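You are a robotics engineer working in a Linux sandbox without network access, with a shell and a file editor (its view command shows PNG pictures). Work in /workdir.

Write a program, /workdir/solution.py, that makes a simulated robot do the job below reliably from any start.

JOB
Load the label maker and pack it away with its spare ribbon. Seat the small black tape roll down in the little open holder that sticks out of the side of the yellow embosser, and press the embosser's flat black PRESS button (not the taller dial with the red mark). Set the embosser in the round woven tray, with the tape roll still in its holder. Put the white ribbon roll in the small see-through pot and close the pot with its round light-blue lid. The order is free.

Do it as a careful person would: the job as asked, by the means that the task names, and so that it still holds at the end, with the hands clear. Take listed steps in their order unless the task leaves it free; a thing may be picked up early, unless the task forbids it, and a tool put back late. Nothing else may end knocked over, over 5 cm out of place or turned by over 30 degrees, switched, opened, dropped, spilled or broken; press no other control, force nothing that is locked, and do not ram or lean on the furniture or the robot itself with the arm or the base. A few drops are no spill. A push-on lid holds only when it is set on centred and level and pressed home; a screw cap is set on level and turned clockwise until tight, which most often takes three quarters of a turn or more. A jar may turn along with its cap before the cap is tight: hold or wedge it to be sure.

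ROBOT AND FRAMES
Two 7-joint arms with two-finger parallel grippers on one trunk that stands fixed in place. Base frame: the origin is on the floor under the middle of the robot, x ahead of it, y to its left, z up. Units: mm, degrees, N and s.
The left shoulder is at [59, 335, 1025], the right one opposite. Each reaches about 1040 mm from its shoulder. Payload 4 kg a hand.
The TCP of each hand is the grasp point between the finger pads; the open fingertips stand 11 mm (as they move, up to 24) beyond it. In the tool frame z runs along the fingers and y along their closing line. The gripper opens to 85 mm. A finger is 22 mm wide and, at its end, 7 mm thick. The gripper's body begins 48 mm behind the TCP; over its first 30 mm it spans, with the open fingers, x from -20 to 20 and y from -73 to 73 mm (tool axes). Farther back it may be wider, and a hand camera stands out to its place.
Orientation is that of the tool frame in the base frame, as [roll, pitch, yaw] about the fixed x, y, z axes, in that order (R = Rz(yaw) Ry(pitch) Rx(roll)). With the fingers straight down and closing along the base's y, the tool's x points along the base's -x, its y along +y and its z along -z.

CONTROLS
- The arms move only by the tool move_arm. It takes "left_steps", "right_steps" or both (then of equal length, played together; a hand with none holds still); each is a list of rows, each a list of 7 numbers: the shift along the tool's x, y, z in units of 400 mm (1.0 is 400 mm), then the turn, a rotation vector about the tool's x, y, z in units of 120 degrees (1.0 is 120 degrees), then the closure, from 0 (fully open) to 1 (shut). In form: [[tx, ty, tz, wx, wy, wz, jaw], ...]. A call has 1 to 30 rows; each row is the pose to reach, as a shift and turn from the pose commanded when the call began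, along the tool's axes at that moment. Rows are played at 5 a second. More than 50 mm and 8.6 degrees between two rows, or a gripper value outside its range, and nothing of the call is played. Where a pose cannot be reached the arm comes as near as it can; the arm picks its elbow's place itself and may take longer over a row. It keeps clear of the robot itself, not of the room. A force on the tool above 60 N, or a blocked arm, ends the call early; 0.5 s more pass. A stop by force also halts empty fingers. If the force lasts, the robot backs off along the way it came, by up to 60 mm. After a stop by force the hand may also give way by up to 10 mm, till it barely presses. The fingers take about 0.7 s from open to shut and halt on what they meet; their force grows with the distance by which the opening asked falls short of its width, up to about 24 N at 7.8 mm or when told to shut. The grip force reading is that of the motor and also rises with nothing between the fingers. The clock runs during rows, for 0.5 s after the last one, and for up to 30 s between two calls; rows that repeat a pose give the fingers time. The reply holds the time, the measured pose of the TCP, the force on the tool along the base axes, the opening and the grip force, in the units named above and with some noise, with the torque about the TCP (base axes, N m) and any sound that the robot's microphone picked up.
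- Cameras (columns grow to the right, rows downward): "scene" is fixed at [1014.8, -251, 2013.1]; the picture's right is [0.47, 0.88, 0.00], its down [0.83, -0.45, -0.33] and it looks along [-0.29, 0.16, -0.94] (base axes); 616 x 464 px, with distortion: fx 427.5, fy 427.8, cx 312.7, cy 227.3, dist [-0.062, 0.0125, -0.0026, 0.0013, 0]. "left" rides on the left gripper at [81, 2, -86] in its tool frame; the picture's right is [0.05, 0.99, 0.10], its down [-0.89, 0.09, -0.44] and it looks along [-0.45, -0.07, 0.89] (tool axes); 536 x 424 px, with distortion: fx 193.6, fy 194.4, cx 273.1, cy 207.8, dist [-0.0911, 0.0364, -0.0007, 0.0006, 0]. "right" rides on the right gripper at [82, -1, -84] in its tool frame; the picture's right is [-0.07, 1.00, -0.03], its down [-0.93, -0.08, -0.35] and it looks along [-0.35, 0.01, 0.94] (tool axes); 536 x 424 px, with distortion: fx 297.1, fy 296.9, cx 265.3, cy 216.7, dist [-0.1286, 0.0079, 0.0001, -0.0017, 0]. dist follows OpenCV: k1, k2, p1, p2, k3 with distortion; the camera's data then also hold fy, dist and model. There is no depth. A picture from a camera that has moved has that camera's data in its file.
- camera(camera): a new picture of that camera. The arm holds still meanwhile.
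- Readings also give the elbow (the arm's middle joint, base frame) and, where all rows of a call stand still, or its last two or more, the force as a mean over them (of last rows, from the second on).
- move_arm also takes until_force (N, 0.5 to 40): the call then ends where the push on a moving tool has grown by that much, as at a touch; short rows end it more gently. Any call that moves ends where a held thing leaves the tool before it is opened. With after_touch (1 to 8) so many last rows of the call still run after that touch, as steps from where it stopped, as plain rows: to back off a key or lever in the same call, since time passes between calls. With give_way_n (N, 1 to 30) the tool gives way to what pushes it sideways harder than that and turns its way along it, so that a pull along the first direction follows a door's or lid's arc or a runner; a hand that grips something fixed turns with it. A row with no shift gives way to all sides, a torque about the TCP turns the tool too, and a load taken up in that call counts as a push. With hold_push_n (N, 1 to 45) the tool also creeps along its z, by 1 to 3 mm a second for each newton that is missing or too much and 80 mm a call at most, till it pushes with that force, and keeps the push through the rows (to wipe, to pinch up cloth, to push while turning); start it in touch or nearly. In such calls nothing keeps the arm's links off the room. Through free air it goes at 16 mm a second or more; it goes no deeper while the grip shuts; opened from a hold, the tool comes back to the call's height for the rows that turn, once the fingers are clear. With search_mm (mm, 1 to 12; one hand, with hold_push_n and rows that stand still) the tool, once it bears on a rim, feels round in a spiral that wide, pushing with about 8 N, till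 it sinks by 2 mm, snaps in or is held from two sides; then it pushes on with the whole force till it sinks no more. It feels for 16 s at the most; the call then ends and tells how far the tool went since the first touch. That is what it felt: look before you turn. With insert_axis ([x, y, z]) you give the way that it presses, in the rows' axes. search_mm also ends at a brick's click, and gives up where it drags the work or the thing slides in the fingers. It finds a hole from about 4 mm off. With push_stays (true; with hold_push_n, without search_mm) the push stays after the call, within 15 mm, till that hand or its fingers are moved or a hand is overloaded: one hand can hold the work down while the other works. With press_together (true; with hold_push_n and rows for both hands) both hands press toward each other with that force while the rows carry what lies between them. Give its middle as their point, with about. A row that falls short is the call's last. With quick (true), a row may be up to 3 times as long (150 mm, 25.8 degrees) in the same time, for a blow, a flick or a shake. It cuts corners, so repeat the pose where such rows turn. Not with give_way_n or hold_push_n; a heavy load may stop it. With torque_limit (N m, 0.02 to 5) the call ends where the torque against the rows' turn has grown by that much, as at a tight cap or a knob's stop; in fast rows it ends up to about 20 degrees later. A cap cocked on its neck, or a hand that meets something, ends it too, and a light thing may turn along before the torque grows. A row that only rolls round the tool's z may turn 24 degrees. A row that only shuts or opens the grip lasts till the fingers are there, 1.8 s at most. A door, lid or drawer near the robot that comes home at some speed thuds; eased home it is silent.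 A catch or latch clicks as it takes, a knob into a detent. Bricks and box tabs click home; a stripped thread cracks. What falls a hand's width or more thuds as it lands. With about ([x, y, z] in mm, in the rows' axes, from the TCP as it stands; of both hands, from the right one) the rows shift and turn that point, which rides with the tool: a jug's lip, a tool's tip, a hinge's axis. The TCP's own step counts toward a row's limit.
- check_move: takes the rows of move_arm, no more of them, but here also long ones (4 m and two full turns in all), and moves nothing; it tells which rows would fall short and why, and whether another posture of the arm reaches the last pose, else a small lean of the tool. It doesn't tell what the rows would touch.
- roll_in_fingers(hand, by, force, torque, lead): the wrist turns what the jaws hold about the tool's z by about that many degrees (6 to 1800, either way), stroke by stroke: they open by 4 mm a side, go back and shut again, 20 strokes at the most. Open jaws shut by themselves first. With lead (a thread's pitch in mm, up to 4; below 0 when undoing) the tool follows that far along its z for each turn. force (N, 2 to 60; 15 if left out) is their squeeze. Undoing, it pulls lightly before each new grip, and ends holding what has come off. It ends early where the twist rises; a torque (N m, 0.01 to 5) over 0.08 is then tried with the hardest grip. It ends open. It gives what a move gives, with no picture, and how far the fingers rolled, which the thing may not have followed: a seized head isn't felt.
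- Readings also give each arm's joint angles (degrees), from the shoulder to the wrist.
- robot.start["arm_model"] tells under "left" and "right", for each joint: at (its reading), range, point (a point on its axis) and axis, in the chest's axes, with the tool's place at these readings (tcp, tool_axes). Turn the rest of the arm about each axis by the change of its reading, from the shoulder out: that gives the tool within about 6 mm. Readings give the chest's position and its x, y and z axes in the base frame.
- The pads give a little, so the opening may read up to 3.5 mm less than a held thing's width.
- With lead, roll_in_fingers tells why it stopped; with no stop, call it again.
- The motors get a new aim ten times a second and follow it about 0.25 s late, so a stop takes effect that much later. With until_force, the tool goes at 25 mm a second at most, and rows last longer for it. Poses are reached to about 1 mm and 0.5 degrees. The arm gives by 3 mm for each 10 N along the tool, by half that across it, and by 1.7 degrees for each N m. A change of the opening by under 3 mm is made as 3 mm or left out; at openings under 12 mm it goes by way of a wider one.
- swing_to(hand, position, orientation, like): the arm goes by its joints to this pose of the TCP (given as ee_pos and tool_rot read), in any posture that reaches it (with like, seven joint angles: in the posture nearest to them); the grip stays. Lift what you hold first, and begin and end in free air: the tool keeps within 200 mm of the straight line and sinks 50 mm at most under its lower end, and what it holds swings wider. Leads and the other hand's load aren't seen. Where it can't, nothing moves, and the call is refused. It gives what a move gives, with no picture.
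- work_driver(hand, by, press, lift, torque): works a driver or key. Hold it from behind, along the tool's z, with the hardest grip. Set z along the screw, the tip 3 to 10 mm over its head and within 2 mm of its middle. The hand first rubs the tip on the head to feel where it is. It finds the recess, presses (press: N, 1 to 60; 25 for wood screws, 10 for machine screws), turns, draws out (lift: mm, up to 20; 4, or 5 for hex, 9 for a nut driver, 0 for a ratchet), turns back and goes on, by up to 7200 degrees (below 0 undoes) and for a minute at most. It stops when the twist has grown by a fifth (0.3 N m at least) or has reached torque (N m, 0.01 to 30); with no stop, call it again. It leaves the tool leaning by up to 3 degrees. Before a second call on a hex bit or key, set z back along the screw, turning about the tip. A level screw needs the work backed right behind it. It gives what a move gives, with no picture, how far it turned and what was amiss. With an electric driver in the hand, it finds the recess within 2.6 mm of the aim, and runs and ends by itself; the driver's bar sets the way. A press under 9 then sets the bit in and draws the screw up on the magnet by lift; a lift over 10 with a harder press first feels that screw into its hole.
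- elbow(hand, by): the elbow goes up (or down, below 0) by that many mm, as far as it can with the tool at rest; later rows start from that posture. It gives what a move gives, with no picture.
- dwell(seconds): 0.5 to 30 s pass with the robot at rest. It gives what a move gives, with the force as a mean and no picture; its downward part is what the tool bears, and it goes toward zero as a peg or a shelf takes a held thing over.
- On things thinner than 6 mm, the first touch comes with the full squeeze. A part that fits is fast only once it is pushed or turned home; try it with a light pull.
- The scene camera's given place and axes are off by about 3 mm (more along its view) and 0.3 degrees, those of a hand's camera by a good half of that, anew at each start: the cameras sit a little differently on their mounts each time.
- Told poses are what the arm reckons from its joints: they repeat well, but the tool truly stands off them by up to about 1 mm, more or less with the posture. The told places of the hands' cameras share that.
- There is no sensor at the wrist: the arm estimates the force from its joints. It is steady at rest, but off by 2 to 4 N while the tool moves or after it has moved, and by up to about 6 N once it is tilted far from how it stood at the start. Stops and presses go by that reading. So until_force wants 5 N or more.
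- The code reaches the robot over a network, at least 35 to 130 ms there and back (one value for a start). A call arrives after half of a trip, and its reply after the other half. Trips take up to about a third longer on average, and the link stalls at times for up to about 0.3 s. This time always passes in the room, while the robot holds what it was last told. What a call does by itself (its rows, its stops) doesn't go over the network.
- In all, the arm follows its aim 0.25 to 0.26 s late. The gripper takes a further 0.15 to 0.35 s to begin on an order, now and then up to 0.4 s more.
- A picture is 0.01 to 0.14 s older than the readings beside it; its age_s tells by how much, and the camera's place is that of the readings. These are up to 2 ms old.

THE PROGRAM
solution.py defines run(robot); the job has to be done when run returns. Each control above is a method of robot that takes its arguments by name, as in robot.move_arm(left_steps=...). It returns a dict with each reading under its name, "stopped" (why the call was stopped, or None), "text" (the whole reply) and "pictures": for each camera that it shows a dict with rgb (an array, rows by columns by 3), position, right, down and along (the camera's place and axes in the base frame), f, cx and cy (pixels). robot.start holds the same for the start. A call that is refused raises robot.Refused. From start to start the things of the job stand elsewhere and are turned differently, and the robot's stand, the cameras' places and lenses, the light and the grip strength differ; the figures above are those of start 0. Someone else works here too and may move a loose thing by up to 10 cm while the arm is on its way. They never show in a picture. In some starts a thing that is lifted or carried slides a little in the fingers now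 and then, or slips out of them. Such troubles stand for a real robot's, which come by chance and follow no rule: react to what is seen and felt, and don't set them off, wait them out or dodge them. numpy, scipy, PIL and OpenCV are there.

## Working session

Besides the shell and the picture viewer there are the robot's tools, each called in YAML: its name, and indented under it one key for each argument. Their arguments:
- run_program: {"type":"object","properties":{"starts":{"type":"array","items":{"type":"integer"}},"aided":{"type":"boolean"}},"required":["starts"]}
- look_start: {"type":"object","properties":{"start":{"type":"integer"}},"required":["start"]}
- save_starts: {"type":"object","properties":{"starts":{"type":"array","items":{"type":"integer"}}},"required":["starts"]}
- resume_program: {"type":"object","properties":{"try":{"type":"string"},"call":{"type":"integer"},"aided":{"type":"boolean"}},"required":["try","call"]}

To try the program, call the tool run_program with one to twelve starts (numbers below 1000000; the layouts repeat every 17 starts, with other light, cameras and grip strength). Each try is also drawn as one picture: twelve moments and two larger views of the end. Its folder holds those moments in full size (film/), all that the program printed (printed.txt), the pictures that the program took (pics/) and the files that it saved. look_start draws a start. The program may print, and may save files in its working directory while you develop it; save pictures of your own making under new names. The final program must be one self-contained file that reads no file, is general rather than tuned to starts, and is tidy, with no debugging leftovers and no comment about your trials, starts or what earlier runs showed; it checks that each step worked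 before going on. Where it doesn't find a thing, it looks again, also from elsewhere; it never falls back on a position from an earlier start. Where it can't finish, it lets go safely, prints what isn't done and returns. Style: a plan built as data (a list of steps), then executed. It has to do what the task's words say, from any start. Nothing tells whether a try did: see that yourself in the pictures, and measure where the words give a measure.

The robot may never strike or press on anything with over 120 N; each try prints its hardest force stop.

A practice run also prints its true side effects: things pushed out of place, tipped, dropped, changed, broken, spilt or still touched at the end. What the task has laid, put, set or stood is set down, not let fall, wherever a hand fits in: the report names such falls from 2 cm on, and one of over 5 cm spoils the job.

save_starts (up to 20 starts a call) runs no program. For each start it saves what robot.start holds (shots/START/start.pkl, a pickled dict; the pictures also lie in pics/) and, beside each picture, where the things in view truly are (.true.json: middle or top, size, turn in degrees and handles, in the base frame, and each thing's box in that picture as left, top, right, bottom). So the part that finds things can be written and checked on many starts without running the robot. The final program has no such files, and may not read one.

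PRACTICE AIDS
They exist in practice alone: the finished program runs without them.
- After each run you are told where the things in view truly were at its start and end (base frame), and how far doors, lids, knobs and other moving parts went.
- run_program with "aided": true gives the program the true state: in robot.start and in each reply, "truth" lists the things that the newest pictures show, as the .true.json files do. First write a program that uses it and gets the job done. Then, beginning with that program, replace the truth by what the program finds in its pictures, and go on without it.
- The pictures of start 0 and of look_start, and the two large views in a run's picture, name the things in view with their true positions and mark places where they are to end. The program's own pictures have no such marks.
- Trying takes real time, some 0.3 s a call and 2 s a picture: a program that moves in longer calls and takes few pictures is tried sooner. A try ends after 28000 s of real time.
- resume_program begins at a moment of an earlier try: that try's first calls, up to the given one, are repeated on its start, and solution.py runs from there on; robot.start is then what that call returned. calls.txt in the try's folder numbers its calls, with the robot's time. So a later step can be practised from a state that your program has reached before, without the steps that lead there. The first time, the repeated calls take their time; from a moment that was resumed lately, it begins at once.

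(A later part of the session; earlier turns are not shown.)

```bash
cd /workdir; cat src/e_job.py
```

```text
# ---------------------------------------------------------------- the job

USUAL_COUNTER_HEIGHT = 900.0  # only where the search by touch begins
TRAVEL_HEIGHT = 125.0
HARDEST_PRESS = 45.0  # N; the arm pushes with about 1 N for each mm that its aim lies too deep
RESTING_DEPTH = 29.0  # deeper pushes are kept brief, as the arm can't hold them
THINGS = ("tray", "embosser", "lid", "pot", "tape", "ribbon")
LOOKOUTS = [("left", (620, 330)), ("left", (760, 300)), ("left", (760, 100)), ("left", (600, 100)),
            ("right", (600, -100)), ("right", (760, -100)), ("right", (780, -330)), ("right", (640, -330))]

# The lid's way onto the pot: how far ahead of it, how deep its low edge is under the rim, and its tilt.
HOOKING = [(0, -6, 0), (-7, -4, 9), (-7, 2.9, 9), (4, 2.9, 9), (9, 3.3, 0)]

Hold = namedtuple("Hold", "hand name grasp position foot view scene colour")


class Job:
    """What is known of the things, and the actions that change it."""

    def __init__(self, robot):
        self.rig = Rig(robot)
        self.floor, self.floor_felt = USUAL_COUNTER_HEIGHT, False
        self.things = {}
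        self.scene_places = {}
        self.scene_error = np.zeros(3)
        self.trued = set()
        self.mirages = []
        self.doubts = {}
        self.fallen = {}
        self.scene = self.bare = self.held = None
        self.tray_shifted = self.clicked = self.hooked = self.snapped = False

    # Getting about

    def rise(self):
        """Lift every hand that is among the things straight up."""
        goals = {}
        for hand, (position, axes) in self.rig.aim.items():
            top = at_height(position, self.floor + TRAVEL_HEIGHT)
            if position[2] < top[2] - 15:
                goals[hand] = top, self.rig.reach[hand].eased(top, axes)
        if goals:
            self.rig.move_all(goals, step=18)

    def park(self, hands=HANDS):
        self.rise()
        goals = {hand: (PARK[hand], PARK_AXES) for hand in hands if norm(self.rig.aim[hand][0] - PARK[hand]) > 20}
        reached = not goals or self.rig.move_all(goals)
        for hand in hands:
            if not reached or self.rig.is_wound_up(hand):
                self.rig.swing_home(hand)

    def make_way_for(self, hand):
        self.park([other for other in HANDS if other != hand or self.rig.is_wound_up(hand)])

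    def get_ready(self):
        for hand in HANDS:
            self.rig.swing_home(hand)

    def is_ready(self):
        return all(norm(self.rig.pose(hand)[0] - PARK[hand]) < 20 for hand in HANDS)

    def go(self, hand, position, axes, **options):
        if not self.rig.move(hand, position, self.rig.reach[hand].eased(position, axes), **options):
            raise Setback(self.rig.reply["stopped"] or f"the {hand} arm fell short of a pose")

    def look_at(self, hand, point, axes, slant=6.0, height=TRAVEL_HEIGHT):
        """A picture that has the point in front of the fingers, `slant` degrees off the tool's own direction."""
        self.make_way_for(hand)
        position, leant = point, axes
        for _ in range(3):
            sight = leant @ [-np.sin(np.radians(slant)), 0.0, np.cos(np.radians(slant))]
            position = point - leant @ self.rig.mount[hand]
            position = position + sight * (self.floor + height - position[2]) / sight[2]
            leant = self.rig.reach[hand].eased(position, leant)
        self.go(hand, position, leant)
        return self.rig.view(hand)

    # Finding things

    def support(self, name, point):
        """The height of what a thing would rest on at a point."""
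        tray, embosser, pot = (self.things.get(other) for other in ("tray", "embosser", "pot"))
        heights = [self.floor]
        if tray and name != "tray" and apart(point, tray.foot) < RADIUS["tray"]:
            on_rim = name in GOES_TO and apart(point, tray.foot) > TRAY_FLOOR_RADIUS + 5
            heights.append(self.floor + (HEIGHT["tray"] if on_rim else TRAY_FLOOR))
        if embosser and name in GOES_TO:
            local = embosser.local(point)[:2]
            if np.all(np.abs(local) < BODY_HALF):
                heights.append(embosser.foot[2] + HEIGHT["embosser"])
            elif np.all(np.abs(local - HOLDER_AT) < HOLDER_HALF):
                heights.append(embosser.foot[2] + (HOLDER_FLOOR if norm(local - HOLDER_AT) < 5 else HOLDER_RIM - 3))
        if pot and name in GOES_TO and apart(point, pot.foot) < RADIUS["pot"] - 3:
            heights.append(pot.foot[2] + (LID_SEAT if name == "lid" else POT_FLOOR))
        return max(heights)

    def recognise(self, view, name, area, level, expected=None):
        """The likeliest place of a thing in a view, set down on what lies under it; None if it isn't seen."""
        best, highest = None, 0.0
        embosser = self.things.get("embosser") if name in SCORES else None
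        knobs = [embosser.point(BUTTON_AT, BUTTON_TOP), embosser.point(DIAL_AT, DIAL_TOP)] if embosser else []
        for place, likeness in sightings(view, name, area, level, expected):
            top = place.foot + HEIGHT[name] * UP
            if any(apart(view.at_level(knob, top[2]), top) < 26 for knob in knobs):
                continue
            if expected:
                likeness /= 1 + apart(place.foot, expected.foot) / 100
            likeness /= 3 ** sum(other == name and apart(foot, top) < 25 for other, foot in self.mirages)
            if likeness > highest:
                z = self.support(name, top)
                best, highest = Place(at_height(view.at_level(top, z + HEIGHT[name]), z), place.yaw), likeness
        pot = self.things.get("pot")
        if best is None and name == "ribbon" and pot and pot_is_filled(view, pot):
            return Place(pot.foot + POT_FLOOR * UP)
        return best

    def note(self, name, place):
        """Remember a thing's place; what has been put into it goes along."""
        riders = [small for small, target in GOES_TO.items() if target == name and self.is_placed(small)]
        self.things[name] = place
        for small in riders:
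            self.things[small] = Place(destination(small, self.things))

    def survey(self):
        """With the arms drawn back, bring all places up to date from the scene camera."""
        self.park()
        view = self.scene = self.rig.view("scene")
        view.position += self.scene_error
        for name in THINGS:
            known = self.things.get(name)
            if self.is_placed("lid" if name == "pot" else name):
                continue
            if known and self.recognise(view, name, around(known.foot, 20), known.foot[2]):
                continue
            place = self.recognise(view, name, WORK_AREA, self.floor)
            if place:
                self.note(name, place)
                self.scene_places[name] = place
        self.bare = BareCounter(view, self.floor, self.things)

    def where(self, name):
        """A thing's place; one that isn't known is sought with the scene camera, then with the hands' cameras."""
        if name not in self.things:
            self.survey()
        over_pot = [("left", self.things["pot"].foot)] if "pot" in self.things else []
        for hand, point in over_pot + LOOKOUTS:
            if name in self.things:
                break
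            point = at_height(point, self.floor)
            view = self.look_at(hand, point, leaning(self.rig.reach[hand].azimuth(point), 20), slant=15, height=200)
            place = self.recognise(view, name, around(point, 190), self.floor)
            if place:
                self.things[name] = place
        if name not in self.things:
            raise Setback(f"the {name} is nowhere to be seen")
        return self.things[name]

    def update(self, view, name):
        """Take a thing's place from a hand's picture; gives how far off the former one was."""
        former = self.things[name]
        place = self.recognise(view, name, around(former.foot, 110), former.foot[2], former)
        if place is None:
            self.mirages.append((name, self.things.pop(name).foot))
            raise Setback(f"the {name} is not where it was")
        self.note(name, place)
        return apart(place.foot, former.foot) + abs(wrap(place.yaw - former.yaw))

    def confirm(self, name, seen):
        """Stop unless a close look bears out a thing's place, or it was found there again after such a doubt."""
        foot, doubted = self.things[name].foot, self.doubts.get(name)
        if not seen and (doubted is None or apart(doubted, foot) > 12):
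            self.doubts[name] = foot
            raise Setback(f"the {name} seems to have been moved")

    def inspect(self, name, height=TRAVEL_HEIGHT):
        """Look at a thing from above with the nearer hand."""
        for _ in range(3):
            point = self.where(name).foot
            hand = min(HANDS, key=lambda hand: apart(self.rig.reach[hand].shoulder, point))
            self.rig.jaws[hand] = 85.0
            axes = leaning(self.rig.reach[hand].azimuth(point), 15)
            if self.update(self.look_at(hand, point, axes, 15, height), name) < 35:
                return
        raise Setback(f"the {name} doesn't stay put")

    def free_spot(self, reach, near):
        """A bare piece of the counter within easy reach."""
        points = at_height(np.zeros(2), self.floor) + self.bare.points * [1, 1, 0]
        room = np.minimum(self.bare.room, clearance(points[:, :, None], self.things) - 5)
        if "tray" in self.things:
            room = np.minimum(room, apart(points, self.things["tray"].foot) - RADIUS["tray"] - 5)
        merit = (np.minimum(room, 45) - 0.02 * apart(points, near)
                 - 0.15 * np.maximum(apart(points, reach.shoulder) - 720, 0))
        return points[np.unravel_index(merit.argmax(), merit.shape)]

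    def feel_counter(self):
        hand = "left"
        reach = self.rig.reach[hand]
        point = self.free_spot(reach, reach.shoulder)
        axes = plan_press({hand: reach}, point, self.things).axes
        touching = point + axes @ PRESS_OFFSET
        self.rig.jaws[hand] = 0.0
        self.go(hand, touching + 90 * UP, axes)
        early = self.rig.lower(hand, touching + 20 * UP, axes, step=8)
        short = self.rig.lower(hand, touching - 30 * UP, step=3) if not early else 0
        if not 8 < short < 50:
            raise Setback("the counter was not felt")
        self.floor += self.rig.pose(hand)[0][2] - touching[2] - 0.5
        self.floor_felt = True
        self.things = {}

    def true_up_camera(self, hand):
        """A hand's camera sits off mostly along its view; two looks at a roll from different sides tell how far."""
        reach = self.rig.reach[hand]
        rolls = [name for name in ("ribbon", "tape") if name in self.things] or ["ribbon"]
        name = min(rolls, key=lambda roll: apart(self.where(roll).foot, reach.shoulder))
        axes = leaning(reach.azimuth(self.things[name].foot), 22)
        self.rig.jaws[hand] = 85.0
        tops, drifts = [], []
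        for slant in (2, 36):
            view = self.look_at(hand, self.things[name].foot, axes, slant)
            self.update(view, name)
            tops.append(self.things[name].foot + HEIGHT[name] * UP)
            along, ray = view.axes[:, 2], tops[-1] - view.position
            drifts.append(along - ray * along[2] / ray[2])
        mismatch, slope = tops[0] - tops[1], drifts[1] - drifts[0]
        shift = mismatch @ slope / (slope @ slope)
        if abs(shift) > 18 or norm(mismatch - shift * slope) > 2:
            raise Setback(f"two looks at the {name} disagree")
        self.rig.camera_shift[hand] += shift
        self.trued.add(hand)

    # The embosser

    def carry_embosser(self):
        """It is wider than the jaws open, so both hands press it between their shut fingers."""
        self.inspect("tray", height=190)
        self.inspect("embosser")
        self.correct_scene("embosser")
        for _ in range(4):
            if in_tray(self.things):
                return
            carry = plan_carry(self.rig.reach, self.things, self.bare, not self.tray_shifted)
            if carry.goal is None:
                raise Setback("there is no way to hold the embosser")
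            if carry.tray_shift is None:
                self.flank_embosser(carry)
                self.move_embosser(carry)
            else:
                self.slide_tray(carry.tray_shift)
                self.inspect("tray", height=190)
            self.inspect("embosser")

    def slide_tray(self, shift):
        """Draw the tray along by the inside of its wall."""
        rig, way = self.rig, unit(shift)
        point = self.things["tray"].foot + (TRAY_FLOOR_RADIUS - 25) * way + (TRAY_FLOOR + 10) * UP
        _, hand, _, axes = plan_press(rig.reach, point, self.things)
        inside = point + axes @ PRESS_OFFSET
        slack = clearance(inside + hand_points(0.0) @ axes.T, {"tray": self.things["tray"]})
        self.make_way_for(hand)
        rig.jaws[hand] = 0.0
        self.go(hand, inside + 60 * UP, axes)
        if rig.lower(hand, inside, axes, step=6):
            raise Setback("the fingers didn't get into the tray")
        self.confirm("tray", stands_at(rig.view(hand), "tray", self.things["tray"], 9))
        self.tray_shifted = True
        rig.shift(hand, shift + slack * way, step=5, until_force=15)
        rig.shift(hand, -10 * way)

    def correct_scene(self, name):
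        """A thing seen from close by tells the scene camera's offset, which all its other places share."""
        error = (self.things[name].foot - self.scene_places.get(name, self.things[name]).foot) * [1, 1, 0]
        if norm(error) < 20:
            self.scene_error += error
            for other, place in self.scene_places.items():
                if self.things.get(other) is place:
                    self.things[other] = Place(place.foot + error, place.yaw)
        self.scene_places = {}

    @staticmethod
    def hold_poses(carry, place, off):
        turn = turn_z(place.yaw)
        return {hand: (place.foot + turn @ (position + off * normal), turn @ axes)
                for hand, (position, axes, normal) in carry.holds.items()}

    def flank_embosser(self, carry):
        """Bring the hands down on either side of it, looking on the way that it is still there."""
        rig, place = self.rig, self.things["embosser"]
        self.rise()
        rig.jaws = dict.fromkeys(HANDS, 0.0)
        for off, up in ((60, 95), (STAND_OFF, CARRY_LIFT), (STAND_OFF, 38), (STAND_OFF, 0)):
            poses = {hand: (position, rig.reach[hand].eased(position, axes, spare=0))
                     for hand, (position, axes) in self.hold_poses(carry, place.raised(up), off).items()}
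            paces = [dict(step=35)] if up >= CARRY_LIFT else [dict(step=step, until_force=8) for step in (6, 3)]
            if not any(rig.move_all(poses, **pace) for pace in paces):
                raise Setback("the hands didn't get beside the embosser")
            if off == STAND_OFF:
                self.confirm("embosser", any(stands_at(rig.view(hand), "embosser", place, 9) for hand in HANDS[::-1]))

    def squeeze(self, carry, place):
        """How far the embosser keeps each hand off its aim."""
        return np.mean([self.rig.give(hand) @ turn_z(place.yaw) @ hold[2] for hand, hold in carry.holds.items()])

    def bear(self, carry, sag, start, end):
        """Move the embosser in stages, making up for each arm's sag so that it stays level; gives where it got."""
        rig, place, turn = self.rig, start, wrap(end.yaw - start.yaw)
        count = int(max(norm(end.foot - start.foot) / 50, abs(turn) / 10)) + 1
        for share in np.arange(1, count + 1) / count:
            stage = Place(start.foot + share * (end.foot - start.foot), start.yaw + share * turn)
            poses = self.hold_poses(carry, stage, -SQUEEZE)
            if not rig.move_all({hand: (at + sag[hand] * UP, axes) for hand, (at, axes) in poses.items()}, step=10):
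                return place
            if self.squeeze(carry, stage) < SQUEEZE / 3:
                raise Setback("the embosser slipped from between the hands")
            for hand, (at, _) in poses.items():
                sag[hand] += 0.5 * (at[2] - rig.pose(hand)[0][2])
            place = stage
        return end

    def move_embosser(self, carry):
        rig, source, goal = self.rig, self.things.pop("embosser"), carry.goal
        rig.move_all(self.hold_poses(carry, source, -SQUEEZE), step=2.5, hold=1)
        excess = self.squeeze(carry, source) - SQUEEZE
        if abs(excess) > SQUEEZE / 2:
            rig.move_all(self.hold_poses(carry, source, STAND_OFF + max(excess, 0)), step=5)
            raise Setback("the embosser is not between the hands")
        bear = partial(self.bear, carry, dict.fromkeys(HANDS, 0.0))
        step_up = goal.foot[2] - source.foot[2]
        lifted, above = source.raised(carry.lift), goal.raised(carry.lift - step_up)
        place = bear(source, lifted)
        if place is lifted:
            place = bear(lifted, above)
        try:
            if place is not above:
                raise Setback("the arms were stopped with the embosser")
            if step_up > 0:
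                self.confirm("tray", any(self.tray_shows(hand, above) for hand in HANDS[::-1]))
        except Setback:
            bear(bear(place, lifted), source.raised(12))
            self.release_embosser(carry, source)
            raise
        bear(place, goal.raised(12))
        self.release_embosser(carry, goal)

    def release_embosser(self, carry, place):
        self.rig.move_all(self.hold_poses(carry, place.raised(-1), -SQUEEZE), step=3, hold=1)
        self.rig.move_all(self.hold_poses(carry, place.raised(1), STAND_OFF - 2), step=3)
        self.rig.move_all(self.hold_poses(carry, place.raised(50), STAND_OFF), step=12)
        self.things["embosser"] = place

    def tray_shows(self, hand, embosser):
        """Whether a hand's camera has the tray at its place, round the embosser that hangs over it."""
        view = self.rig.view(hand)
        view.hide(np.vstack([footprint(embosser), footprint(embosser, HEIGHT["embosser"])]))
        return stands_at(view, "tray", self.things["tray"], 9)

    def embosser_in_tray(self):
        return {"tray", "embosser"} <= set(self.things) and in_tray(self.things)

    # The small things

    def is_placed(self, name):
        if name not in GOES_TO or not {name, GOES_TO[name]} <= set(self.things):
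            return False
        near = apart(self.things[name].foot, destination(name, self.things)) < PLACED_WITHIN[name]
        return near and (name != "lid" or self.hooked)

    def pick_up(self, name):
        """Take a thing that is not yet in its place; one that has fallen badly is first put right."""
        rig, fallen = self.rig, self.fallen.get(name)
        try:
            foot = self.where(name).foot
            grasp, view = self.straddle(name)
        except Setback:
            if fallen:
                self.seek_fallen(fallen)
            raise
        if self.is_placed(name):
            return
        hold = Hold(grasp.hand, name, grasp, rig.pose(grasp.hand)[0], self.things.pop(name).foot, view,
                    self.scene, colour_of(self.scene, name, foot))
        if fallen and name == "tape" and abs(core_size(view, hold.foot) - core_size(fallen.view, fallen.foot)) > 1.15:
            self.tip_over(fallen, *backhand_pose(rig.reach[fallen.hand], name, hold.foot, self.things))
            raise Setback("the tape fell upside down")
        self.held, self.hooked = hold, self.hooked and name != "lid"
        rig.set_jaws(hold.hand, 0.0)
        self.check_grip()

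    def straddle(self, name):
        """Bring open fingers down round a thing; gives the grasp and the view from there, unless it is in place."""
        rig = self.rig
        for _ in range(3):
            self.where(GOES_TO[name])
            point = self.where(name).foot + HEIGHT[name] * UP
            _, hand, lean, axes = grasp = plan_grasp(rig.reach, name, self.things, self.bare)
            rig.jaws[hand] = OPENING[name]
            if self.is_placed(name) or self.update(self.look_at(hand, point, axes), name) < 15:
                break
        if self.is_placed(name):
            return None, None
        place = self.things[name]
        position = place.foot + axes @ grip_offset(name, lean)
        self.go(hand, position + max(self.floor + HOVER - place.foot[2], 25) * UP, axes)
        if rig.lower(hand, position, axes, step=6, force=7) > 3:
            raise Setback(f"something is in the way at the {name}")
        view = rig.view(hand)
        if not stands_at(view, name, place):
            raise Setback(f"the {name} is not between the fingers")
        return grasp, view

    def still_holds(self):
        """Whether the jaws stand at the held thing's width; if not, they are opened."""
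        hold = self.held
        if hold and abs(self.rig.gap(hold.hand) - 2 * RADIUS[hold.name]) > 5:
            self.held, self.fallen[hold.name] = None, hold
            self.rig.set_jaws(hold.hand, OPENING[hold.name])
        return self.held is not None

    def check_grip(self):
        name = self.held.name
        if not self.still_holds():
            raise Setback(f"the {name} is not in the fingers")

    def held_offset(self, view):
        """From the held thing's foot to the TCP, in tool axes, as a view shows it; it is blanked out there."""
        hold = self.held
        self.check_grip()
        moved = drift(hold.view, view.placed_like(hold.view), hold.name, hold.foot)
        if abs(moved @ heading(bearing(hold.grasp.axes[:, 0]))) > 3 or norm(moved) > 9:
            raise Setback(f"the {hold.name} has shifted in the fingers")
        offset = (hold.position - hold.foot - moved) @ hold.grasp.axes
        position, axes = self.rig.pose(hold.hand)
        rim = RADIUS[hold.name] * circle(16)
        view.hide(position + (np.vstack([rim, rim + HEIGHT[hold.name] * UP]) @ hold.grasp.axes - offset) @ axes.T)
        return offset

    def put_in_place(self, name):
        if not self.held:
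            return
        rig, hand, grasp, target = self.rig, self.held.hand, self.held.grasp, GOES_TO[name]
        for _ in range(3):
            cost, axes = (part[LEANS == grasp.lean][0] for part in put_options(rig.reach[hand], name, self.things))
            if cost > grasp.cost + 40:
                raise Setback(f"the {target} calls for another grasp")
            view = self.look_at(hand, entrance(name, self.things), axes)
            offset = self.held_offset(view)
            if self.update(view, target) < 15:
                break
        rim, goal = entrance(name, self.things), destination(name, self.things)
        aside = -35 * heading(bearing(axes[:, 0])) * (target == "pot")  # its rim shows best from here
        self.go(hand, at_height(rim, self.floor + HOVER) + aside + axes @ offset, axes, step=20)
        if rig.lower(hand, rim + 12 * UP + aside + axes @ offset, axes, step=6):
            raise Setback(f"the {name} met something on its way down")
        view = rig.view(hand)
        lead = axes @ self.held_offset(view) - rig.give(hand) * [1, 1, 0]
        self.confirm(target, stands_at(view, target, self.things[target]))
        rig.move(hand, rim + 10 * UP + lead, step=10)
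        if name == "lid":
            self.hook_lid(hand, rim, lead)
        elif rig.lower(hand, rim + (1 - GRIP_HEIGHT[name]) * UP + lead, step=2.5) > 2.5:
            raise Setback(f"the {name} met the rim")
        self.held = None
        self.things[name] = Place(goal)
        rig.set_jaws(hand, RELEASE[name])
        self.rise()
        rig.jaws[hand] = 85.0
        view = self.look_at(hand, rim, axes, slant=min(grasp.lean, 25))
        if name != "lid":
            self.update(view, target)
        self.update(view, name)

    def hook_lid(self, hand, rim, lead):
        """The lid fits too closely to go on straight: tilted, its low edge draws the light pot into line."""
        rig, axes = self.rig, self.rig.aim[hand][1]
        forward, side = heading(bearing(axes[:, 0])), axes[:, 1]
        if not 5 < rig.lower(hand, rim + 8 * side - 12 * UP + lead, step=2, force=5) < 19:
            raise Setback("the pot's rim was not felt under the lid")
        rim = at_height(rim, rig.pose(hand)[0][2] - lead[2])

        def pose(ahead, depth, tilt):
            turn = Rotation.from_rotvec(tilt * side, degrees=True).as_matrix()
            middle = rim + ahead * forward + (RADIUS["pot"] * np.sin(np.radians(tilt)) - depth) * UP
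            return middle + turn @ lead, turn @ axes

        rig.heard = ""
        rig.shift(hand, 6 * UP)
        rig.play({hand: [pose(*stage) for first, last in zip(HOOKING, HOOKING[1:])
                         for stage in np.linspace(first, last, 7)]})
        rig.lower(hand, rig.aim[hand][0] - 11 * UP, step=2, force=5)
        if "snap" not in rig.heard and rig.pose(hand)[0][2] > rim[2] + lead[2] - 3.2:
            raise Setback("the lid didn't go over the pot's rim")
        rig.move(hand, *pose(0, 3.3, 0), step=2)
        rig.jaws[hand] = RELEASE["lid"]
        drawn_back = tip_length(2 * RADIUS["lid"]) - tip_length(RELEASE["lid"])
        rig.shift(hand, -drawn_back * UP, step=1.5, hold=22)  # the tips may cling to the lid for a while
        self.hooked, self.snapped = True, "snap" in rig.heard

    def set_aside(self):
        """Set the held thing down on a bare piece of the counter."""
        rig, hold = self.rig, self.held
        reach = rig.reach[hold.hand]
        self.things[hold.name] = place = Place(self.free_spot(reach, hold.foot))
        axes = pick_options(reach, hold.name, self.things, self.bare)[1][LEANS == hold.grasp.lean][0]
        position = place.foot + axes @ grip_offset(hold.name, hold.grasp.lean)
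        self.make_way_for(hold.hand)
        self.go(hold.hand, at_height(position, self.floor + TRAVEL_HEIGHT), axes)
        rig.lower(hold.hand, position, axes, step=5)
        self.held = None
        rig.set_jaws(hold.hand, OPENING[hold.name])

    def seek_fallen(self, hold):
        """Look from above at whatever has turned up on the counter since a thing was lost."""
        self.survey()
        hand, name, reach = hold.hand, hold.name, self.rig.reach[hold.hand]
        self.rig.jaws[hand] = 85.0
        for point in newcomers(hold.scene, self.scene, name, hold.colour, self.floor + RADIUS[name]):
            point = self.scene.at_level(point, self.support(name, point) + 0.9 * RADIUS[name])
            view = self.look_at(hand, point, leaning(reach.azimuth(point), 9), slant=9)
            askew = lying_askew(view, name, point, colour_of(hold.view, name, hold.foot))
            if askew:
                self.tip_over(hold, *askew_pose(reach, name, *askew, without(self.things, name)))
                return

    def tip_over(self, hold, position, axes):
        """Take a fallen thing in this pose, and set it aside with the hand leant far forward."""
        rig, hand, name = self.rig, hold.hand, hold.name
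        self.make_way_for(hand)
        self.things = without(self.things, name)
        rig.jaws[hand] = min(OPENING[name] + 6, 85.0)
        if clearance(position + hand_points(rig.jaws[hand]) @ axes.T, self.things) < -4:
            raise Setback(f"there is no room to take the fallen {name}")
        self.go(hand, at_height(position, self.floor + TRAVEL_HEIGHT), axes)
        if rig.lower(hand, position, axes, step=6) > 5:
            raise Setback(f"something is in the way at the fallen {name}")
        self.held = hold._replace(grasp=hold.grasp._replace(lean=LEANS[-1]))
        rig.set_jaws(hand, 0.0)
        self.let_go()

    # Pressing

    def press(self, name, locate, sound):
        """Push straight down on a point of a thing, harder and harder, to just past a sound; True if that is heard."""
        rig = self.rig
        others = without(self.things, "embosser", "tape") if name == "embosser" else without(self.things, "lid", "pot")
        for _ in range(3):
            point = locate(self.where(name))
            _, hand, _, axes = plan_press(rig.reach, point, others)
            rig.jaws[hand] = 85.0
            if self.update(self.look_at(hand, point, axes), name) < 15:
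                break
        touching = locate(self.things[name]) + axes @ PRESS_OFFSET
        rig.jaws[hand] = 0.0
        self.go(hand, touching + 30 * UP, axes, step=15)
        if rig.lower(hand, touching + 4 * UP, axes, step=6):
            raise Setback(f"something stands above the {name}")
        rig.heard = ""
        for depth in range(5, 66, 4):
            home, rest = sound in rig.heard, min(depth, RESTING_DEPTH)
            if not rig.play({hand: [(touching - down * UP, axes) for down in (depth, depth, depth, rest)]}) or home:
                break
            push = rig.reply[hand + "_wrist_force"][2] * depth / rest
            if push > HARDEST_PRESS or rig.pose(hand)[0][2] < touching[2] - 8:
                break
        rig.move(hand, touching + 20 * UP, step=8)
        return sound in rig.heard

    def press_button(self):
        self.clicked = self.press("embosser", lambda place: place.point(BUTTON_AT, BUTTON_TOP), "click")

    def press_lid(self):
        if not self.snapped:
            self.snapped = self.press("lid", lambda place: place.foot + HEIGHT["lid"] * UP, "snap")

    def let_go(self):
        self.rise()
        if self.held:
            self.rig.set_jaws(self.held.hand, 0.0)
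        if self.still_holds():
            self.set_aside()
        self.park()
```

```bash
cd /workdir; cat src/c_rig.py src/d_plan.py src/f_run.py
```

```text
# ---------------------------------------------------------------- moving

NEUTRAL = leaning(0, 25)
PARK = {"left": np.array([420.0, 520.0, 1080.0]), "right": np.array([420.0, -520.0, 1080.0])}
PARK_AXES, PARK_POSTURE = leaning(0, 5), [0, 15, 0, 90, 0, 75, 0]
ROWS_PER_CALL = 30


class Rig:
    """The two arms, moved in base coordinates."""

    def __init__(self, robot):
        self.robot = robot
        self.reply = robot.start
        self.reach = {hand: Reach(robot.start, hand) for hand in HANDS}
        self.aim = {hand: self.pose(hand) for hand in HANDS}
        self.jaws = {hand: min(85.0, self.gap(hand)) for hand in HANDS}
        self.mount = {hand: (robot.start["pictures"][hand]["position"] - position) @ axes
                      for hand, (position, axes) in self.aim.items()}
        self.camera_shift = dict.fromkeys(HANDS, 0.0)
        self.heard = ""

    def pose(self, hand):
        axes = Rotation.from_euler("xyz", self.reply[hand + "_tool_rot"], degrees=True).as_matrix()
        return np.array(self.reply[hand + "_ee_pos"], float), axes

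    def gap(self, hand):
        return float(self.reply[hand + "_finger_gap"])

    def give(self, hand):
        """How far a load has pushed the tool off its aim."""
        return self.pose(hand)[0] - self.aim[hand][0]

    def view(self, camera):
        """A new picture; that of a hand has the hand itself blanked out."""
        view = View(self.robot.camera(camera=camera)["pictures"][camera])
        if camera in HANDS:
            position, axes = self.pose(camera)
            view.position += self.camera_shift[camera] * view.axes[:, 2]
            gap = np.clip(self.gap(camera), 0, 85)
            skin, tip = hand_points(gap), tip_length(gap)
            for side in (-1, 1):
                for low, high in ((tip - 31, tip), (tip - 49, tip - 29), (-70, tip - 43)):
                    part = (side * skin[:, 1] >= 0) & (skin[:, 2] >= low) & (skin[:, 2] <= high)
                    view.hide(position + skin[part] @ axes.T)
        return view

    def is_wound_up(self, hand):
        """With the upper arm upright, two of its joints can creep against each other toward their ends."""
        angles = self.reply[hand + "_joint angles"]
        return angles[1] < -8 or max(abs(angles[0]), abs(angles[2])) > 105

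    def swing_home(self, hand):
        angles = Rotation.from_matrix(PARK_AXES).as_euler("xyz", degrees=True)
        self.reply = self.robot.swing_to(hand=hand, position=PARK[hand].tolist(),
                                         orientation=angles.tolist(), like=PARK_POSTURE)
        self.aim[hand] = self.pose(hand) if self.reply["stopped"] else (PARK[hand], PARK_AXES)

    def play(self, paths, **options):
        """Play a list of poses for each hand given; True if all were reached."""
        count = len(next(iter(paths.values())))
        for first in range(0, count, ROWS_PER_CALL):
            rows = {}
            for hand, path in paths.items():
                origin, frame = self.aim[hand]
                part = path[first:first + ROWS_PER_CALL]
                rows[hand + "_steps"] = [
                    np.r_[(position - origin) @ frame / 400,
                          Rotation.from_matrix(frame.T @ axes).as_rotvec(degrees=True) / 120,
                          np.clip(1 - self.jaws[hand] / 85, 0, 1)].tolist() for position, axes in part]
                self.aim[hand] = part[-1]
            self.reply = self.robot.move_arm(**rows, **options)
            self.heard += "".join(line for line in self.reply["text"].splitlines() if line.startswith("heard"))
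            if self.reply["stopped"] or "out of reach" in self.reply["text"]:
                for hand in paths:
                    position, axes = self.pose(hand)
                    asked = self.aim[hand][1]
                    kept = Rotation.from_matrix(axes.T @ asked).magnitude() < np.radians(1.5)
                    self.aim[hand] = position, asked if kept else axes
                return False
        return True

    def route(self, hand, position, axes, count):
        """A straight way there, with the camera never turning through the wrist's far side."""
        origin, frame = self.aim[hand]
        first, last = (Rotation.from_matrix(NEUTRAL.T @ r).as_rotvec() for r in (frame, axes))
        path = []
        for share in np.arange(1, count) / count:
            point = origin + share * (position - origin)
            turned = NEUTRAL @ Rotation.from_rotvec(first + share * (last - first)).as_matrix()
            path.append((point, self.reach[hand].eased(point, turned, spare=-2.0)))
        return path + [(position, axes)]

    def move_all(self, goals, step=35.0, hold=0, **options):
        """Move hands together to (position, axes), by about `step` mm a row."""
        count = max(1, *(int(np.ceil(norm(goal[0] - self.aim[hand][0]) / step)) for hand, goal in goals.items()))
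        while True:
            paths = {hand: self.route(hand, *goal, count) for hand, goal in goals.items()}
            turns = [Rotation.from_matrix([axes for _, axes in [self.aim[hand]] + path])
                     for hand, path in paths.items()]
            widest = np.degrees(max((r[:-1].inv() * r[1:]).magnitude().max() for r in turns))
            if widest <= 7.5:
                return self.play({hand: path + path[-1:] * hold for hand, path in paths.items()}, **options)
            if count > 400:
                raise Setback("a pose lies out of reach")
            count = int(np.ceil(count * widest / 7.0))

    def move(self, hand, position, axes=None, **options):
        return self.move_all({hand: (position, self.aim[hand][1] if axes is None else axes)}, **options)

    def shift(self, hand, by, **options):
        return self.move(hand, self.aim[hand][0] + by, **options)

    def set_jaws(self, hand, gap):
        self.jaws[hand] = gap
        self.play({hand: [self.aim[hand]] * 3})

    def lower(self, hand, position, axes=None, step=4.0, force=6.0):
        """Feel the way down to a position; gives how far above it a touch, felt twice, ended that."""
        short = np.inf
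        while not self.move(hand, position, axes, step=step, hold=2, until_force=force):
            before, short = short, self.aim[hand][0][2] - position[2]
            if before - short < 1.5:
                return short
        return 0.0


# ---------------------------------------------------------------- choosing poses

LEANS = np.arange(3, 49, 3)
LEAN_AXES = np.array([leaning(0, lean) for lean in LEANS])
HOVER = 68.0
GRIP_HEIGHT = {"tape": 4.0, "ribbon": 11.0, "lid": 2.0}
OPENING = {"tape": 46.0, "ribbon": 49.0, "lid": 84.0}
RELEASE = {"tape": 40.0, "ribbon": 43.0, "lid": 85.0}
PLACED_WITHIN = {"tape": 5.0, "ribbon": 18.0, "lid": 28.0}
GOES_TO = {"tape": "embosser", "ribbon": "pot", "lid": "pot"}
PRESS_OFFSET = np.array([10.0, 0.0, -tip_length(0)])
CARRY_LIFT, TURN_LIFT = 66.0, 14.0
STAND_OFF, SQUEEZE = 7.0, 12.0
TRAY_SHIFTS = np.vstack([22 * circle(8), 37 * circle(8)])
LADEN_MARGIN = 8.0  # at full stretch an arm sinks under the embosser's weight

Grasp = namedtuple("Grasp", "cost hand lean axes")
Carry = namedtuple("Carry", "cost goal holds lift tray_shift", defaults=(None,))


def strain(margin, room):
    """What a pose costs for lying near the arm's limits or near other things."""
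    return np.maximum(0.5 * np.maximum(25 - margin, 0) + 5 * np.maximum(-margin, 0),
                      np.maximum(12 - room, 0) + 5 * np.maximum(2 - room, 0))


def without(things, *names):
    return {name: place for name, place in things.items() if name not in names}


def grip_offset(name, lean):
    """From a thing's foot to the TCP that holds it, in tool axes; the fingers' lowest corner sets the height."""
    behind = np.clip(2 / np.tan(np.radians(lean)), 5, 11)
    corner = np.array([-behind, 0.0, GRIP_HEIGHT[name]])
    return corner @ leaning(0, lean) + [11.0, 0.0, -tip_length(2 * RADIUS[name] - 1)]


def destination(name, things):
    """Where the foot of a small thing is to end."""
    if name == "tape":
        return things["embosser"].point(HOLDER_AT, HOLDER_FLOOR)
    return things["pot"].foot + (POT_FLOOR if name == "ribbon" else LID_SEAT) * UP


def entrance(name, things):
    """The middle of the rim that a small thing has to pass; the fingers fit into neither holder nor pot."""
    if name == "tape":
        return things["embosser"].point(HOLDER_AT, HOLDER_RIM)
    return things["pot"].foot + HEIGHT["pot"] * UP


def best_by_lean(reach, point, offsets, azimuths, gap, others, extra=0.0):
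    """For each lean, the least cost of working at a point, and the tool axes that have it."""
    axes = np.array([turn_z(azimuth) for azimuth in azimuths]) @ LEAN_AXES[:, None]
    position = point + np.einsum("laij,lj->lai", axes, offsets)
    margin = np.minimum(reach.margin(position, axes), reach.margin(position + 50 * UP, axes) + 15)
    room = clearance(position[:, :, None] + hand_points(gap) @ axes.swapaxes(-1, -2), others)
    costs = strain(margin, room) + 0.04 * np.abs(wrap(azimuths - reach.azimuth(point))) + extra
    return costs.min(1), axes[np.arange(len(LEANS)), costs.argmin(1)]


def any_azimuth(reach, point):
    return reach.azimuth(point) + np.arange(-100, 101, 10)


def pick_options(reach, name, things, bare):
    foot = things[name].foot
    azimuths = any_azimuth(reach, foot)
    across = np.array([heading(azimuth + 90) for azimuth in azimuths])
    spots = np.outer([-1, 1], OPENING[name] / 2 + np.array([8, 22])).ravel()
    clutter = 0.4 * np.maximum(12 - bare.at(foot + spots[:, None, None] * across), 0).sum(0)
    offsets = [grip_offset(name, lean) for lean in LEANS]
    others = {other: place for other, place in without(things, name).items() if apart(place.foot, foot) > 20}
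    return best_by_lean(reach, foot, offsets, azimuths, OPENING[name], others, clutter - clutter.min())


def put_options(reach, name, things):
    foot = destination(name, things)
    offsets = [grip_offset(name, lean) for lean in LEANS]
    others = without(things, name, GOES_TO[name])
    if name != "tape":
        foot = things["pot"].foot + (LID_SEAT - GRIP_HEIGHT[name]) * UP
        azimuths = any_azimuth(reach, foot)
        front = min(place.foot[0] for place in things.values())
        overhang = np.maximum(front - foot[0] + 80 * np.cos(np.radians(azimuths)), 0)  # on the way in
        return best_by_lean(reach, foot, offsets, azimuths, RELEASE[name], others, 0.08 * overhang)
    skews = np.tile([-14, -7, 0, 7, 14], 2)
    azimuths = things["embosser"].yaw + np.repeat([0, 180], 5) + skews
    others["body"] = things["embosser"]
    extra = 0.1 * np.abs(skews) + np.repeat([12, 0], 5)  # from over the body, the hand hides the embosser
    return best_by_lean(reach, foot + 5 * UP, offsets, azimuths, RELEASE[name], others, extra)


def cheapest(options):
    """The best grasp, given each hand's costs and tool axes by lean."""
    return min((Grasp(cost + lean, hand, lean, frame) for hand, (costs, frames) in options.items()
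                for cost, lean, frame in zip(costs, LEANS, frames)), key=lambda grasp: grasp.cost)


def plan_grasp(reaches, name, things, bare):
    """A hand and a lean that serve both where the thing is and where it goes, so that it stays level."""
    options = {}
    for hand, reach in reaches.items():
        costs, frames = pick_options(reach, name, things, bare)
        options[hand] = costs + put_options(reach, name, things)[0], frames
    return cheapest(options)


def plan_press(reaches, point, others):
    offsets = np.tile(PRESS_OFFSET, (len(LEANS), 1))
    return cheapest({hand: best_by_lean(reach, point, offsets, any_azimuth(reach, point), 0.0, others)
                     for hand, reach in reaches.items()})


def askew_pose(reach, name, middle, diameter, others):
    """A hold across a tilted thing's level diameter; a lid has to be tipped away from what it leans on."""
    prop = min(others, key=lambda other: distance_to(other, others[other], middle), default=None)
    wanted = bearing(middle - others[prop].foot) if prop and name == "lid" else reach.azimuth(middle)
    azimuth = min(diameter + 90, diameter - 90, key=lambda way: abs(wrap(way - wanted)))
    depth = tip_length(2 * RADIUS[name]) - 6
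    axes = reach.eased(middle + depth * UP, leaning(azimuth, 0))
    return middle - depth * axes[:, 2], axes


def backhand_pose(reach, name, foot, others):
    """A hold with the hand leant back, from which its widest forward lean stands the thing on its edge."""
    lean = 88 - LEANS[-1]
    axes = np.array([leaning(reach.azimuth(foot) + turn, -lean) for turn in range(-140, 141, 10)])
    position = foot + axes @ (grip_offset(name, lean) * [-1, 1, 1])
    room = clearance(position[:, None] + hand_points(OPENING[name]) @ axes.swapaxes(-1, -2), others)
    best = strain(reach.margin(position, axes), room).argmin()
    return position[best], axes[best]


def wall_holds(normal):
    """Poses in which shut fingers lay an edge flat on one wall of the embosser, in its own frame."""
    along = np.cross(UP, normal)
    wall = normal * (np.abs(normal[:2]) @ BODY_HALF)
    positions, frames, costs = [], [], []
    for outward in np.radians(np.arange(12, 55, 6)):
        for sideways in np.radians(np.arange(-60, 61, 5)):
            z = -np.sin(outward) * normal - np.cos(outward) * (np.cos(sideways) * UP + np.sin(sideways) * along)
            edge_line = unit(np.cross(normal, z))
            inward = np.cross(edge_line, z)
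            for x, depth, half_edge in ((edge_line, 7.5, 11), (-edge_line, 7.5, 11), (inward, 11, 7.5)):
                if x[2] < -0.2:  # the camera would hang under the hand
                    continue
                corner = max(24.0, 2 * depth * inward[2] + (HOLDER_RIM + 3 if normal[0] > 0.5 else 10))
                height = corner + half_edge * abs(edge_line[2])
                positions.append(wall + height * UP - depth * inward - tip_length(0) * z)
                frames.append(np.column_stack([x, np.cross(z, x), z]))
                costs.append(11 - half_edge + 1.5 * (corner - 24) + 4 * max(0, corner - 30))
    positions, frames, skin = np.array(positions), np.array(frames), hand_points(0.0)
    points = positions[:, None] + skin @ frames.transpose(0, 2, 1)
    own_room = clearance(points[:, skin[:, 2] < tip_length(0) - 20], {"embosser": Place(np.zeros(3))})
    own_side = (points @ normal).min(-1)
    return positions, frames, points, costs + 5 * np.maximum(3 - own_room, 0) + 2 * np.maximum(16 - own_side, 0)


def footprint(embosser, height=0.0):
    corners = [(x, y) for x in (-1, 0, 1) for y in np.linspace(-1, 1, 7)]
    points = np.vstack([corners * (BODY_HALF - 3), HOLDER_AT + np.array(corners) * HOLDER_HALF])
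    return np.array([embosser.point(point, height) for point in points])


def in_tray(things):
    return apart(footprint(things["embosser"]), things["tray"].foot).max() < TRAY_FLOOR_RADIUS + 10


def best_carry(reaches, things, walls, goals, lift):
    """The best of the goals, with the two opposite walls and the hold on each that get the embosser there."""
    source, others = things["embosser"], without(things, "embosser")

    def rate(reach, place, normal, positions, frames, points):
        turn = turn_z(place.yaw)
        position, axes = place.foot + (positions - SQUEEZE * normal) @ turn.T, turn @ frames
        margin = np.minimum(reach.margin(position, axes), reach.margin(position + lift * UP, axes)) - LADEN_MARGIN
        near = {name: other for name, other in others.items() if apart(other.foot, place.foot) < 200 + RADIUS[name]}
        return strain(margin, clearance(place.foot + (points + STAND_OFF * normal) @ turn.T, near))

    best = Carry(np.inf, None, None, lift)
    for quarter in walls:
        if heading(source.yaw + quarter)[1] < 0.3:
            continue
        choices = {}
        for hand, side in zip(HANDS, (quarter, (quarter + 180) % 360)):
            *shape, costs = walls[side]
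            at_source = rate(reaches[hand], source, heading(side), *shape)
            keep = np.argsort(costs + at_source)[:70]
            choices[hand] = [part[keep] for part in shape], costs[keep], at_source[keep], heading(side)
        least = sum((costs + at_source).min() for _, costs, at_source, _ in choices.values())
        for goal, total in sorted(goals, key=lambda item: item[1]):
            if heading(goal.yaw + quarter)[1] < 0.2 or total + least >= best.cost:
                continue
            holds = {}
            for hand, (shape, costs, at_source, normal) in choices.items():
                costs = costs + np.maximum(at_source, rate(reaches[hand], goal, normal, *shape))
                total += costs.min() + 0.02 * abs(wrap(goal.yaw - source.yaw))
                holds[hand] = shape[0][costs.argmin()], shape[1][costs.argmin()], normal
            if total < best.cost:
                best = Carry(total, goal, holds, lift)
    return best


def tray_goals(reaches, things, bare):
    """Places for the embosser in the tray, each with the cost of seating the tape roll there."""
    tray = things["tray"].foot
    reach = min(reaches.values(), key=lambda arm: apart(arm.shoulder, tray))
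    fetch = LEANS + (pick_options(reach, "tape", without(things, "embosser"), bare)[0] if "tape" in things else 0)
    offsets = [20 * heading(way) for way in range(90, 271, 45)] + [38 * heading(way) for way in (115, 160, 225)]
    goals = []
    for yaw in range(-180, 180, 10):
        for offset in offsets:
            goal = Place(tray + TRAY_FLOOR * UP + offset - turn_z(yaw) @ [6.0, 3.0, 0.0], yaw)
            if apart(footprint(goal), tray).max() < TRAY_FLOOR_RADIUS - 4:
                seat = fetch + put_options(reach, "tape", {"embosser": goal, "tray": things["tray"]})[0]
                goals.append((goal, 0.6 * min(seat.min() - fetch.min(), 90)))
    return goals


def plan_carry(reaches, things, bare, may_shift_tray):
    """The way into the tray; where that is awkward, a turn on the counter or a shift of the tray that eases it."""
    source, tray = things["embosser"], things["tray"].foot
    walls = {quarter: wall_holds(heading(quarter)) for quarter in (0, 90, 180, 270)}
    goals = tray_goals(reaches, things, bare)
    best = best_carry(reaches, things, walls, goals, TURN_LIFT if in_tray(things) else CARRY_LIFT)
    if best.cost < 35 or in_tray(things):
        return best
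    nearer = np.clip(tray[0] - source.foot[0], -60, 40)
    away = 40 * np.sign(source.foot[1] - tray[1])
    for turn in (-70, -50, -30, 30, 50, 70):
        stops = [Place(source.foot + [x, y, 0], wrap(source.yaw + turn)) for x in (0, nearer) for y in (0, away)]
        rooms = [clearance(footprint(stop, 8.0), without(things, "embosser")) for stop in stops]
        stops = [(stop, 0.1 * max(60 - room, 0)) for stop, room in zip(stops, rooms) if room > 10]
        first = best_carry(reaches, things, walls, stops, 2 * TURN_LIFT)
        if first.cost + 10 < best.cost:
            second = best_carry(reaches, {**things, "embosser": first.goal}, walls, goals, CARRY_LIFT)
            cost = max(first.cost, second.cost) + 0.2 * min(first.cost, second.cost) + 5
            if cost < best.cost:
                best = first._replace(cost=cost)
    for shift in TRAY_SHIFTS if may_shift_tray else ():
        if clearance(tray + shift + RADIUS["tray"] * circle(64), without(things, "tray")) > 5:
            shifted = [(Place(goal.foot + shift, goal.yaw), cost + 0.6 * norm(shift)) for goal, cost in goals]
            carry = best_carry(reaches, {**things, "tray": Place(tray + shift)}, walls, shifted, CARRY_LIFT)
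            if carry.cost < best.cost:
                best = carry._replace(tray_shift=shift)
    return best


# ---------------------------------------------------------------- the plan

Step = namedtuple("Step", "outcome actions check needs")
ATTEMPTS = 10


def build_plan(job):
    """The steps: what each brings about, its actions, the check that it did, and the step that it builds on."""
    ready = Step("the arms are ready", [job.get_ready], job.is_ready, None)
    counter = Step("the counter's height is known", [job.feel_counter], lambda: job.floor_felt, ready)
    cameras = [Step(f"the {hand} camera is trued up", [partial(job.true_up_camera, hand)],
                    partial(job.trued.issuperset, [hand]), counter) for hand in HANDS]
    tray = Step("the embosser stands in the tray", [job.carry_embosser], job.embosser_in_tray, counter)
    tape = Step("the tape roll sits in its holder", [partial(job.pick_up, "tape"), partial(job.put_in_place, "tape")],
                partial(job.is_placed, "tape"), counter)
    button = Step("the PRESS button has been pressed", [job.press_button], lambda: job.clicked, tape)
    ribbon = Step("the ribbon roll lies in the pot",
                  [partial(job.pick_up, "ribbon"), partial(job.put_in_place, "ribbon")],
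                  partial(job.is_placed, "ribbon"), counter)
    lid = Step("the pot is closed with its lid",
               [partial(job.pick_up, "lid"), partial(job.put_in_place, "lid"), job.press_lid],
               lambda: job.snapped, ribbon)
    return [ready, counter, *cameras, tray, tape, button, ribbon, lid]


def attempt(actions, troubles):
    try:
        for action in actions:
            action()
    except troubles as trouble:
        print(f"Setback: {trouble}")
        return False
    return True


def run(robot):
    job = Job(robot)
    troubles = (Setback, robot.Refused)
    plan = build_plan(job)
    fresh_look = [job.let_go, job.survey]
    done = []
    for step in plan:
        if step.needs is None or step.needs in done:
            for _ in range(ATTEMPTS):
                if attempt((fresh_look if step.needs else []) + step.actions, troubles) and step.check():
                    done.append(step)
                    break
    attempt(fresh_look, troubles)
    for step in plan:
        print(f"{'Done' if step in done and step.check() else 'Not done'}: {step.outcome}")
```

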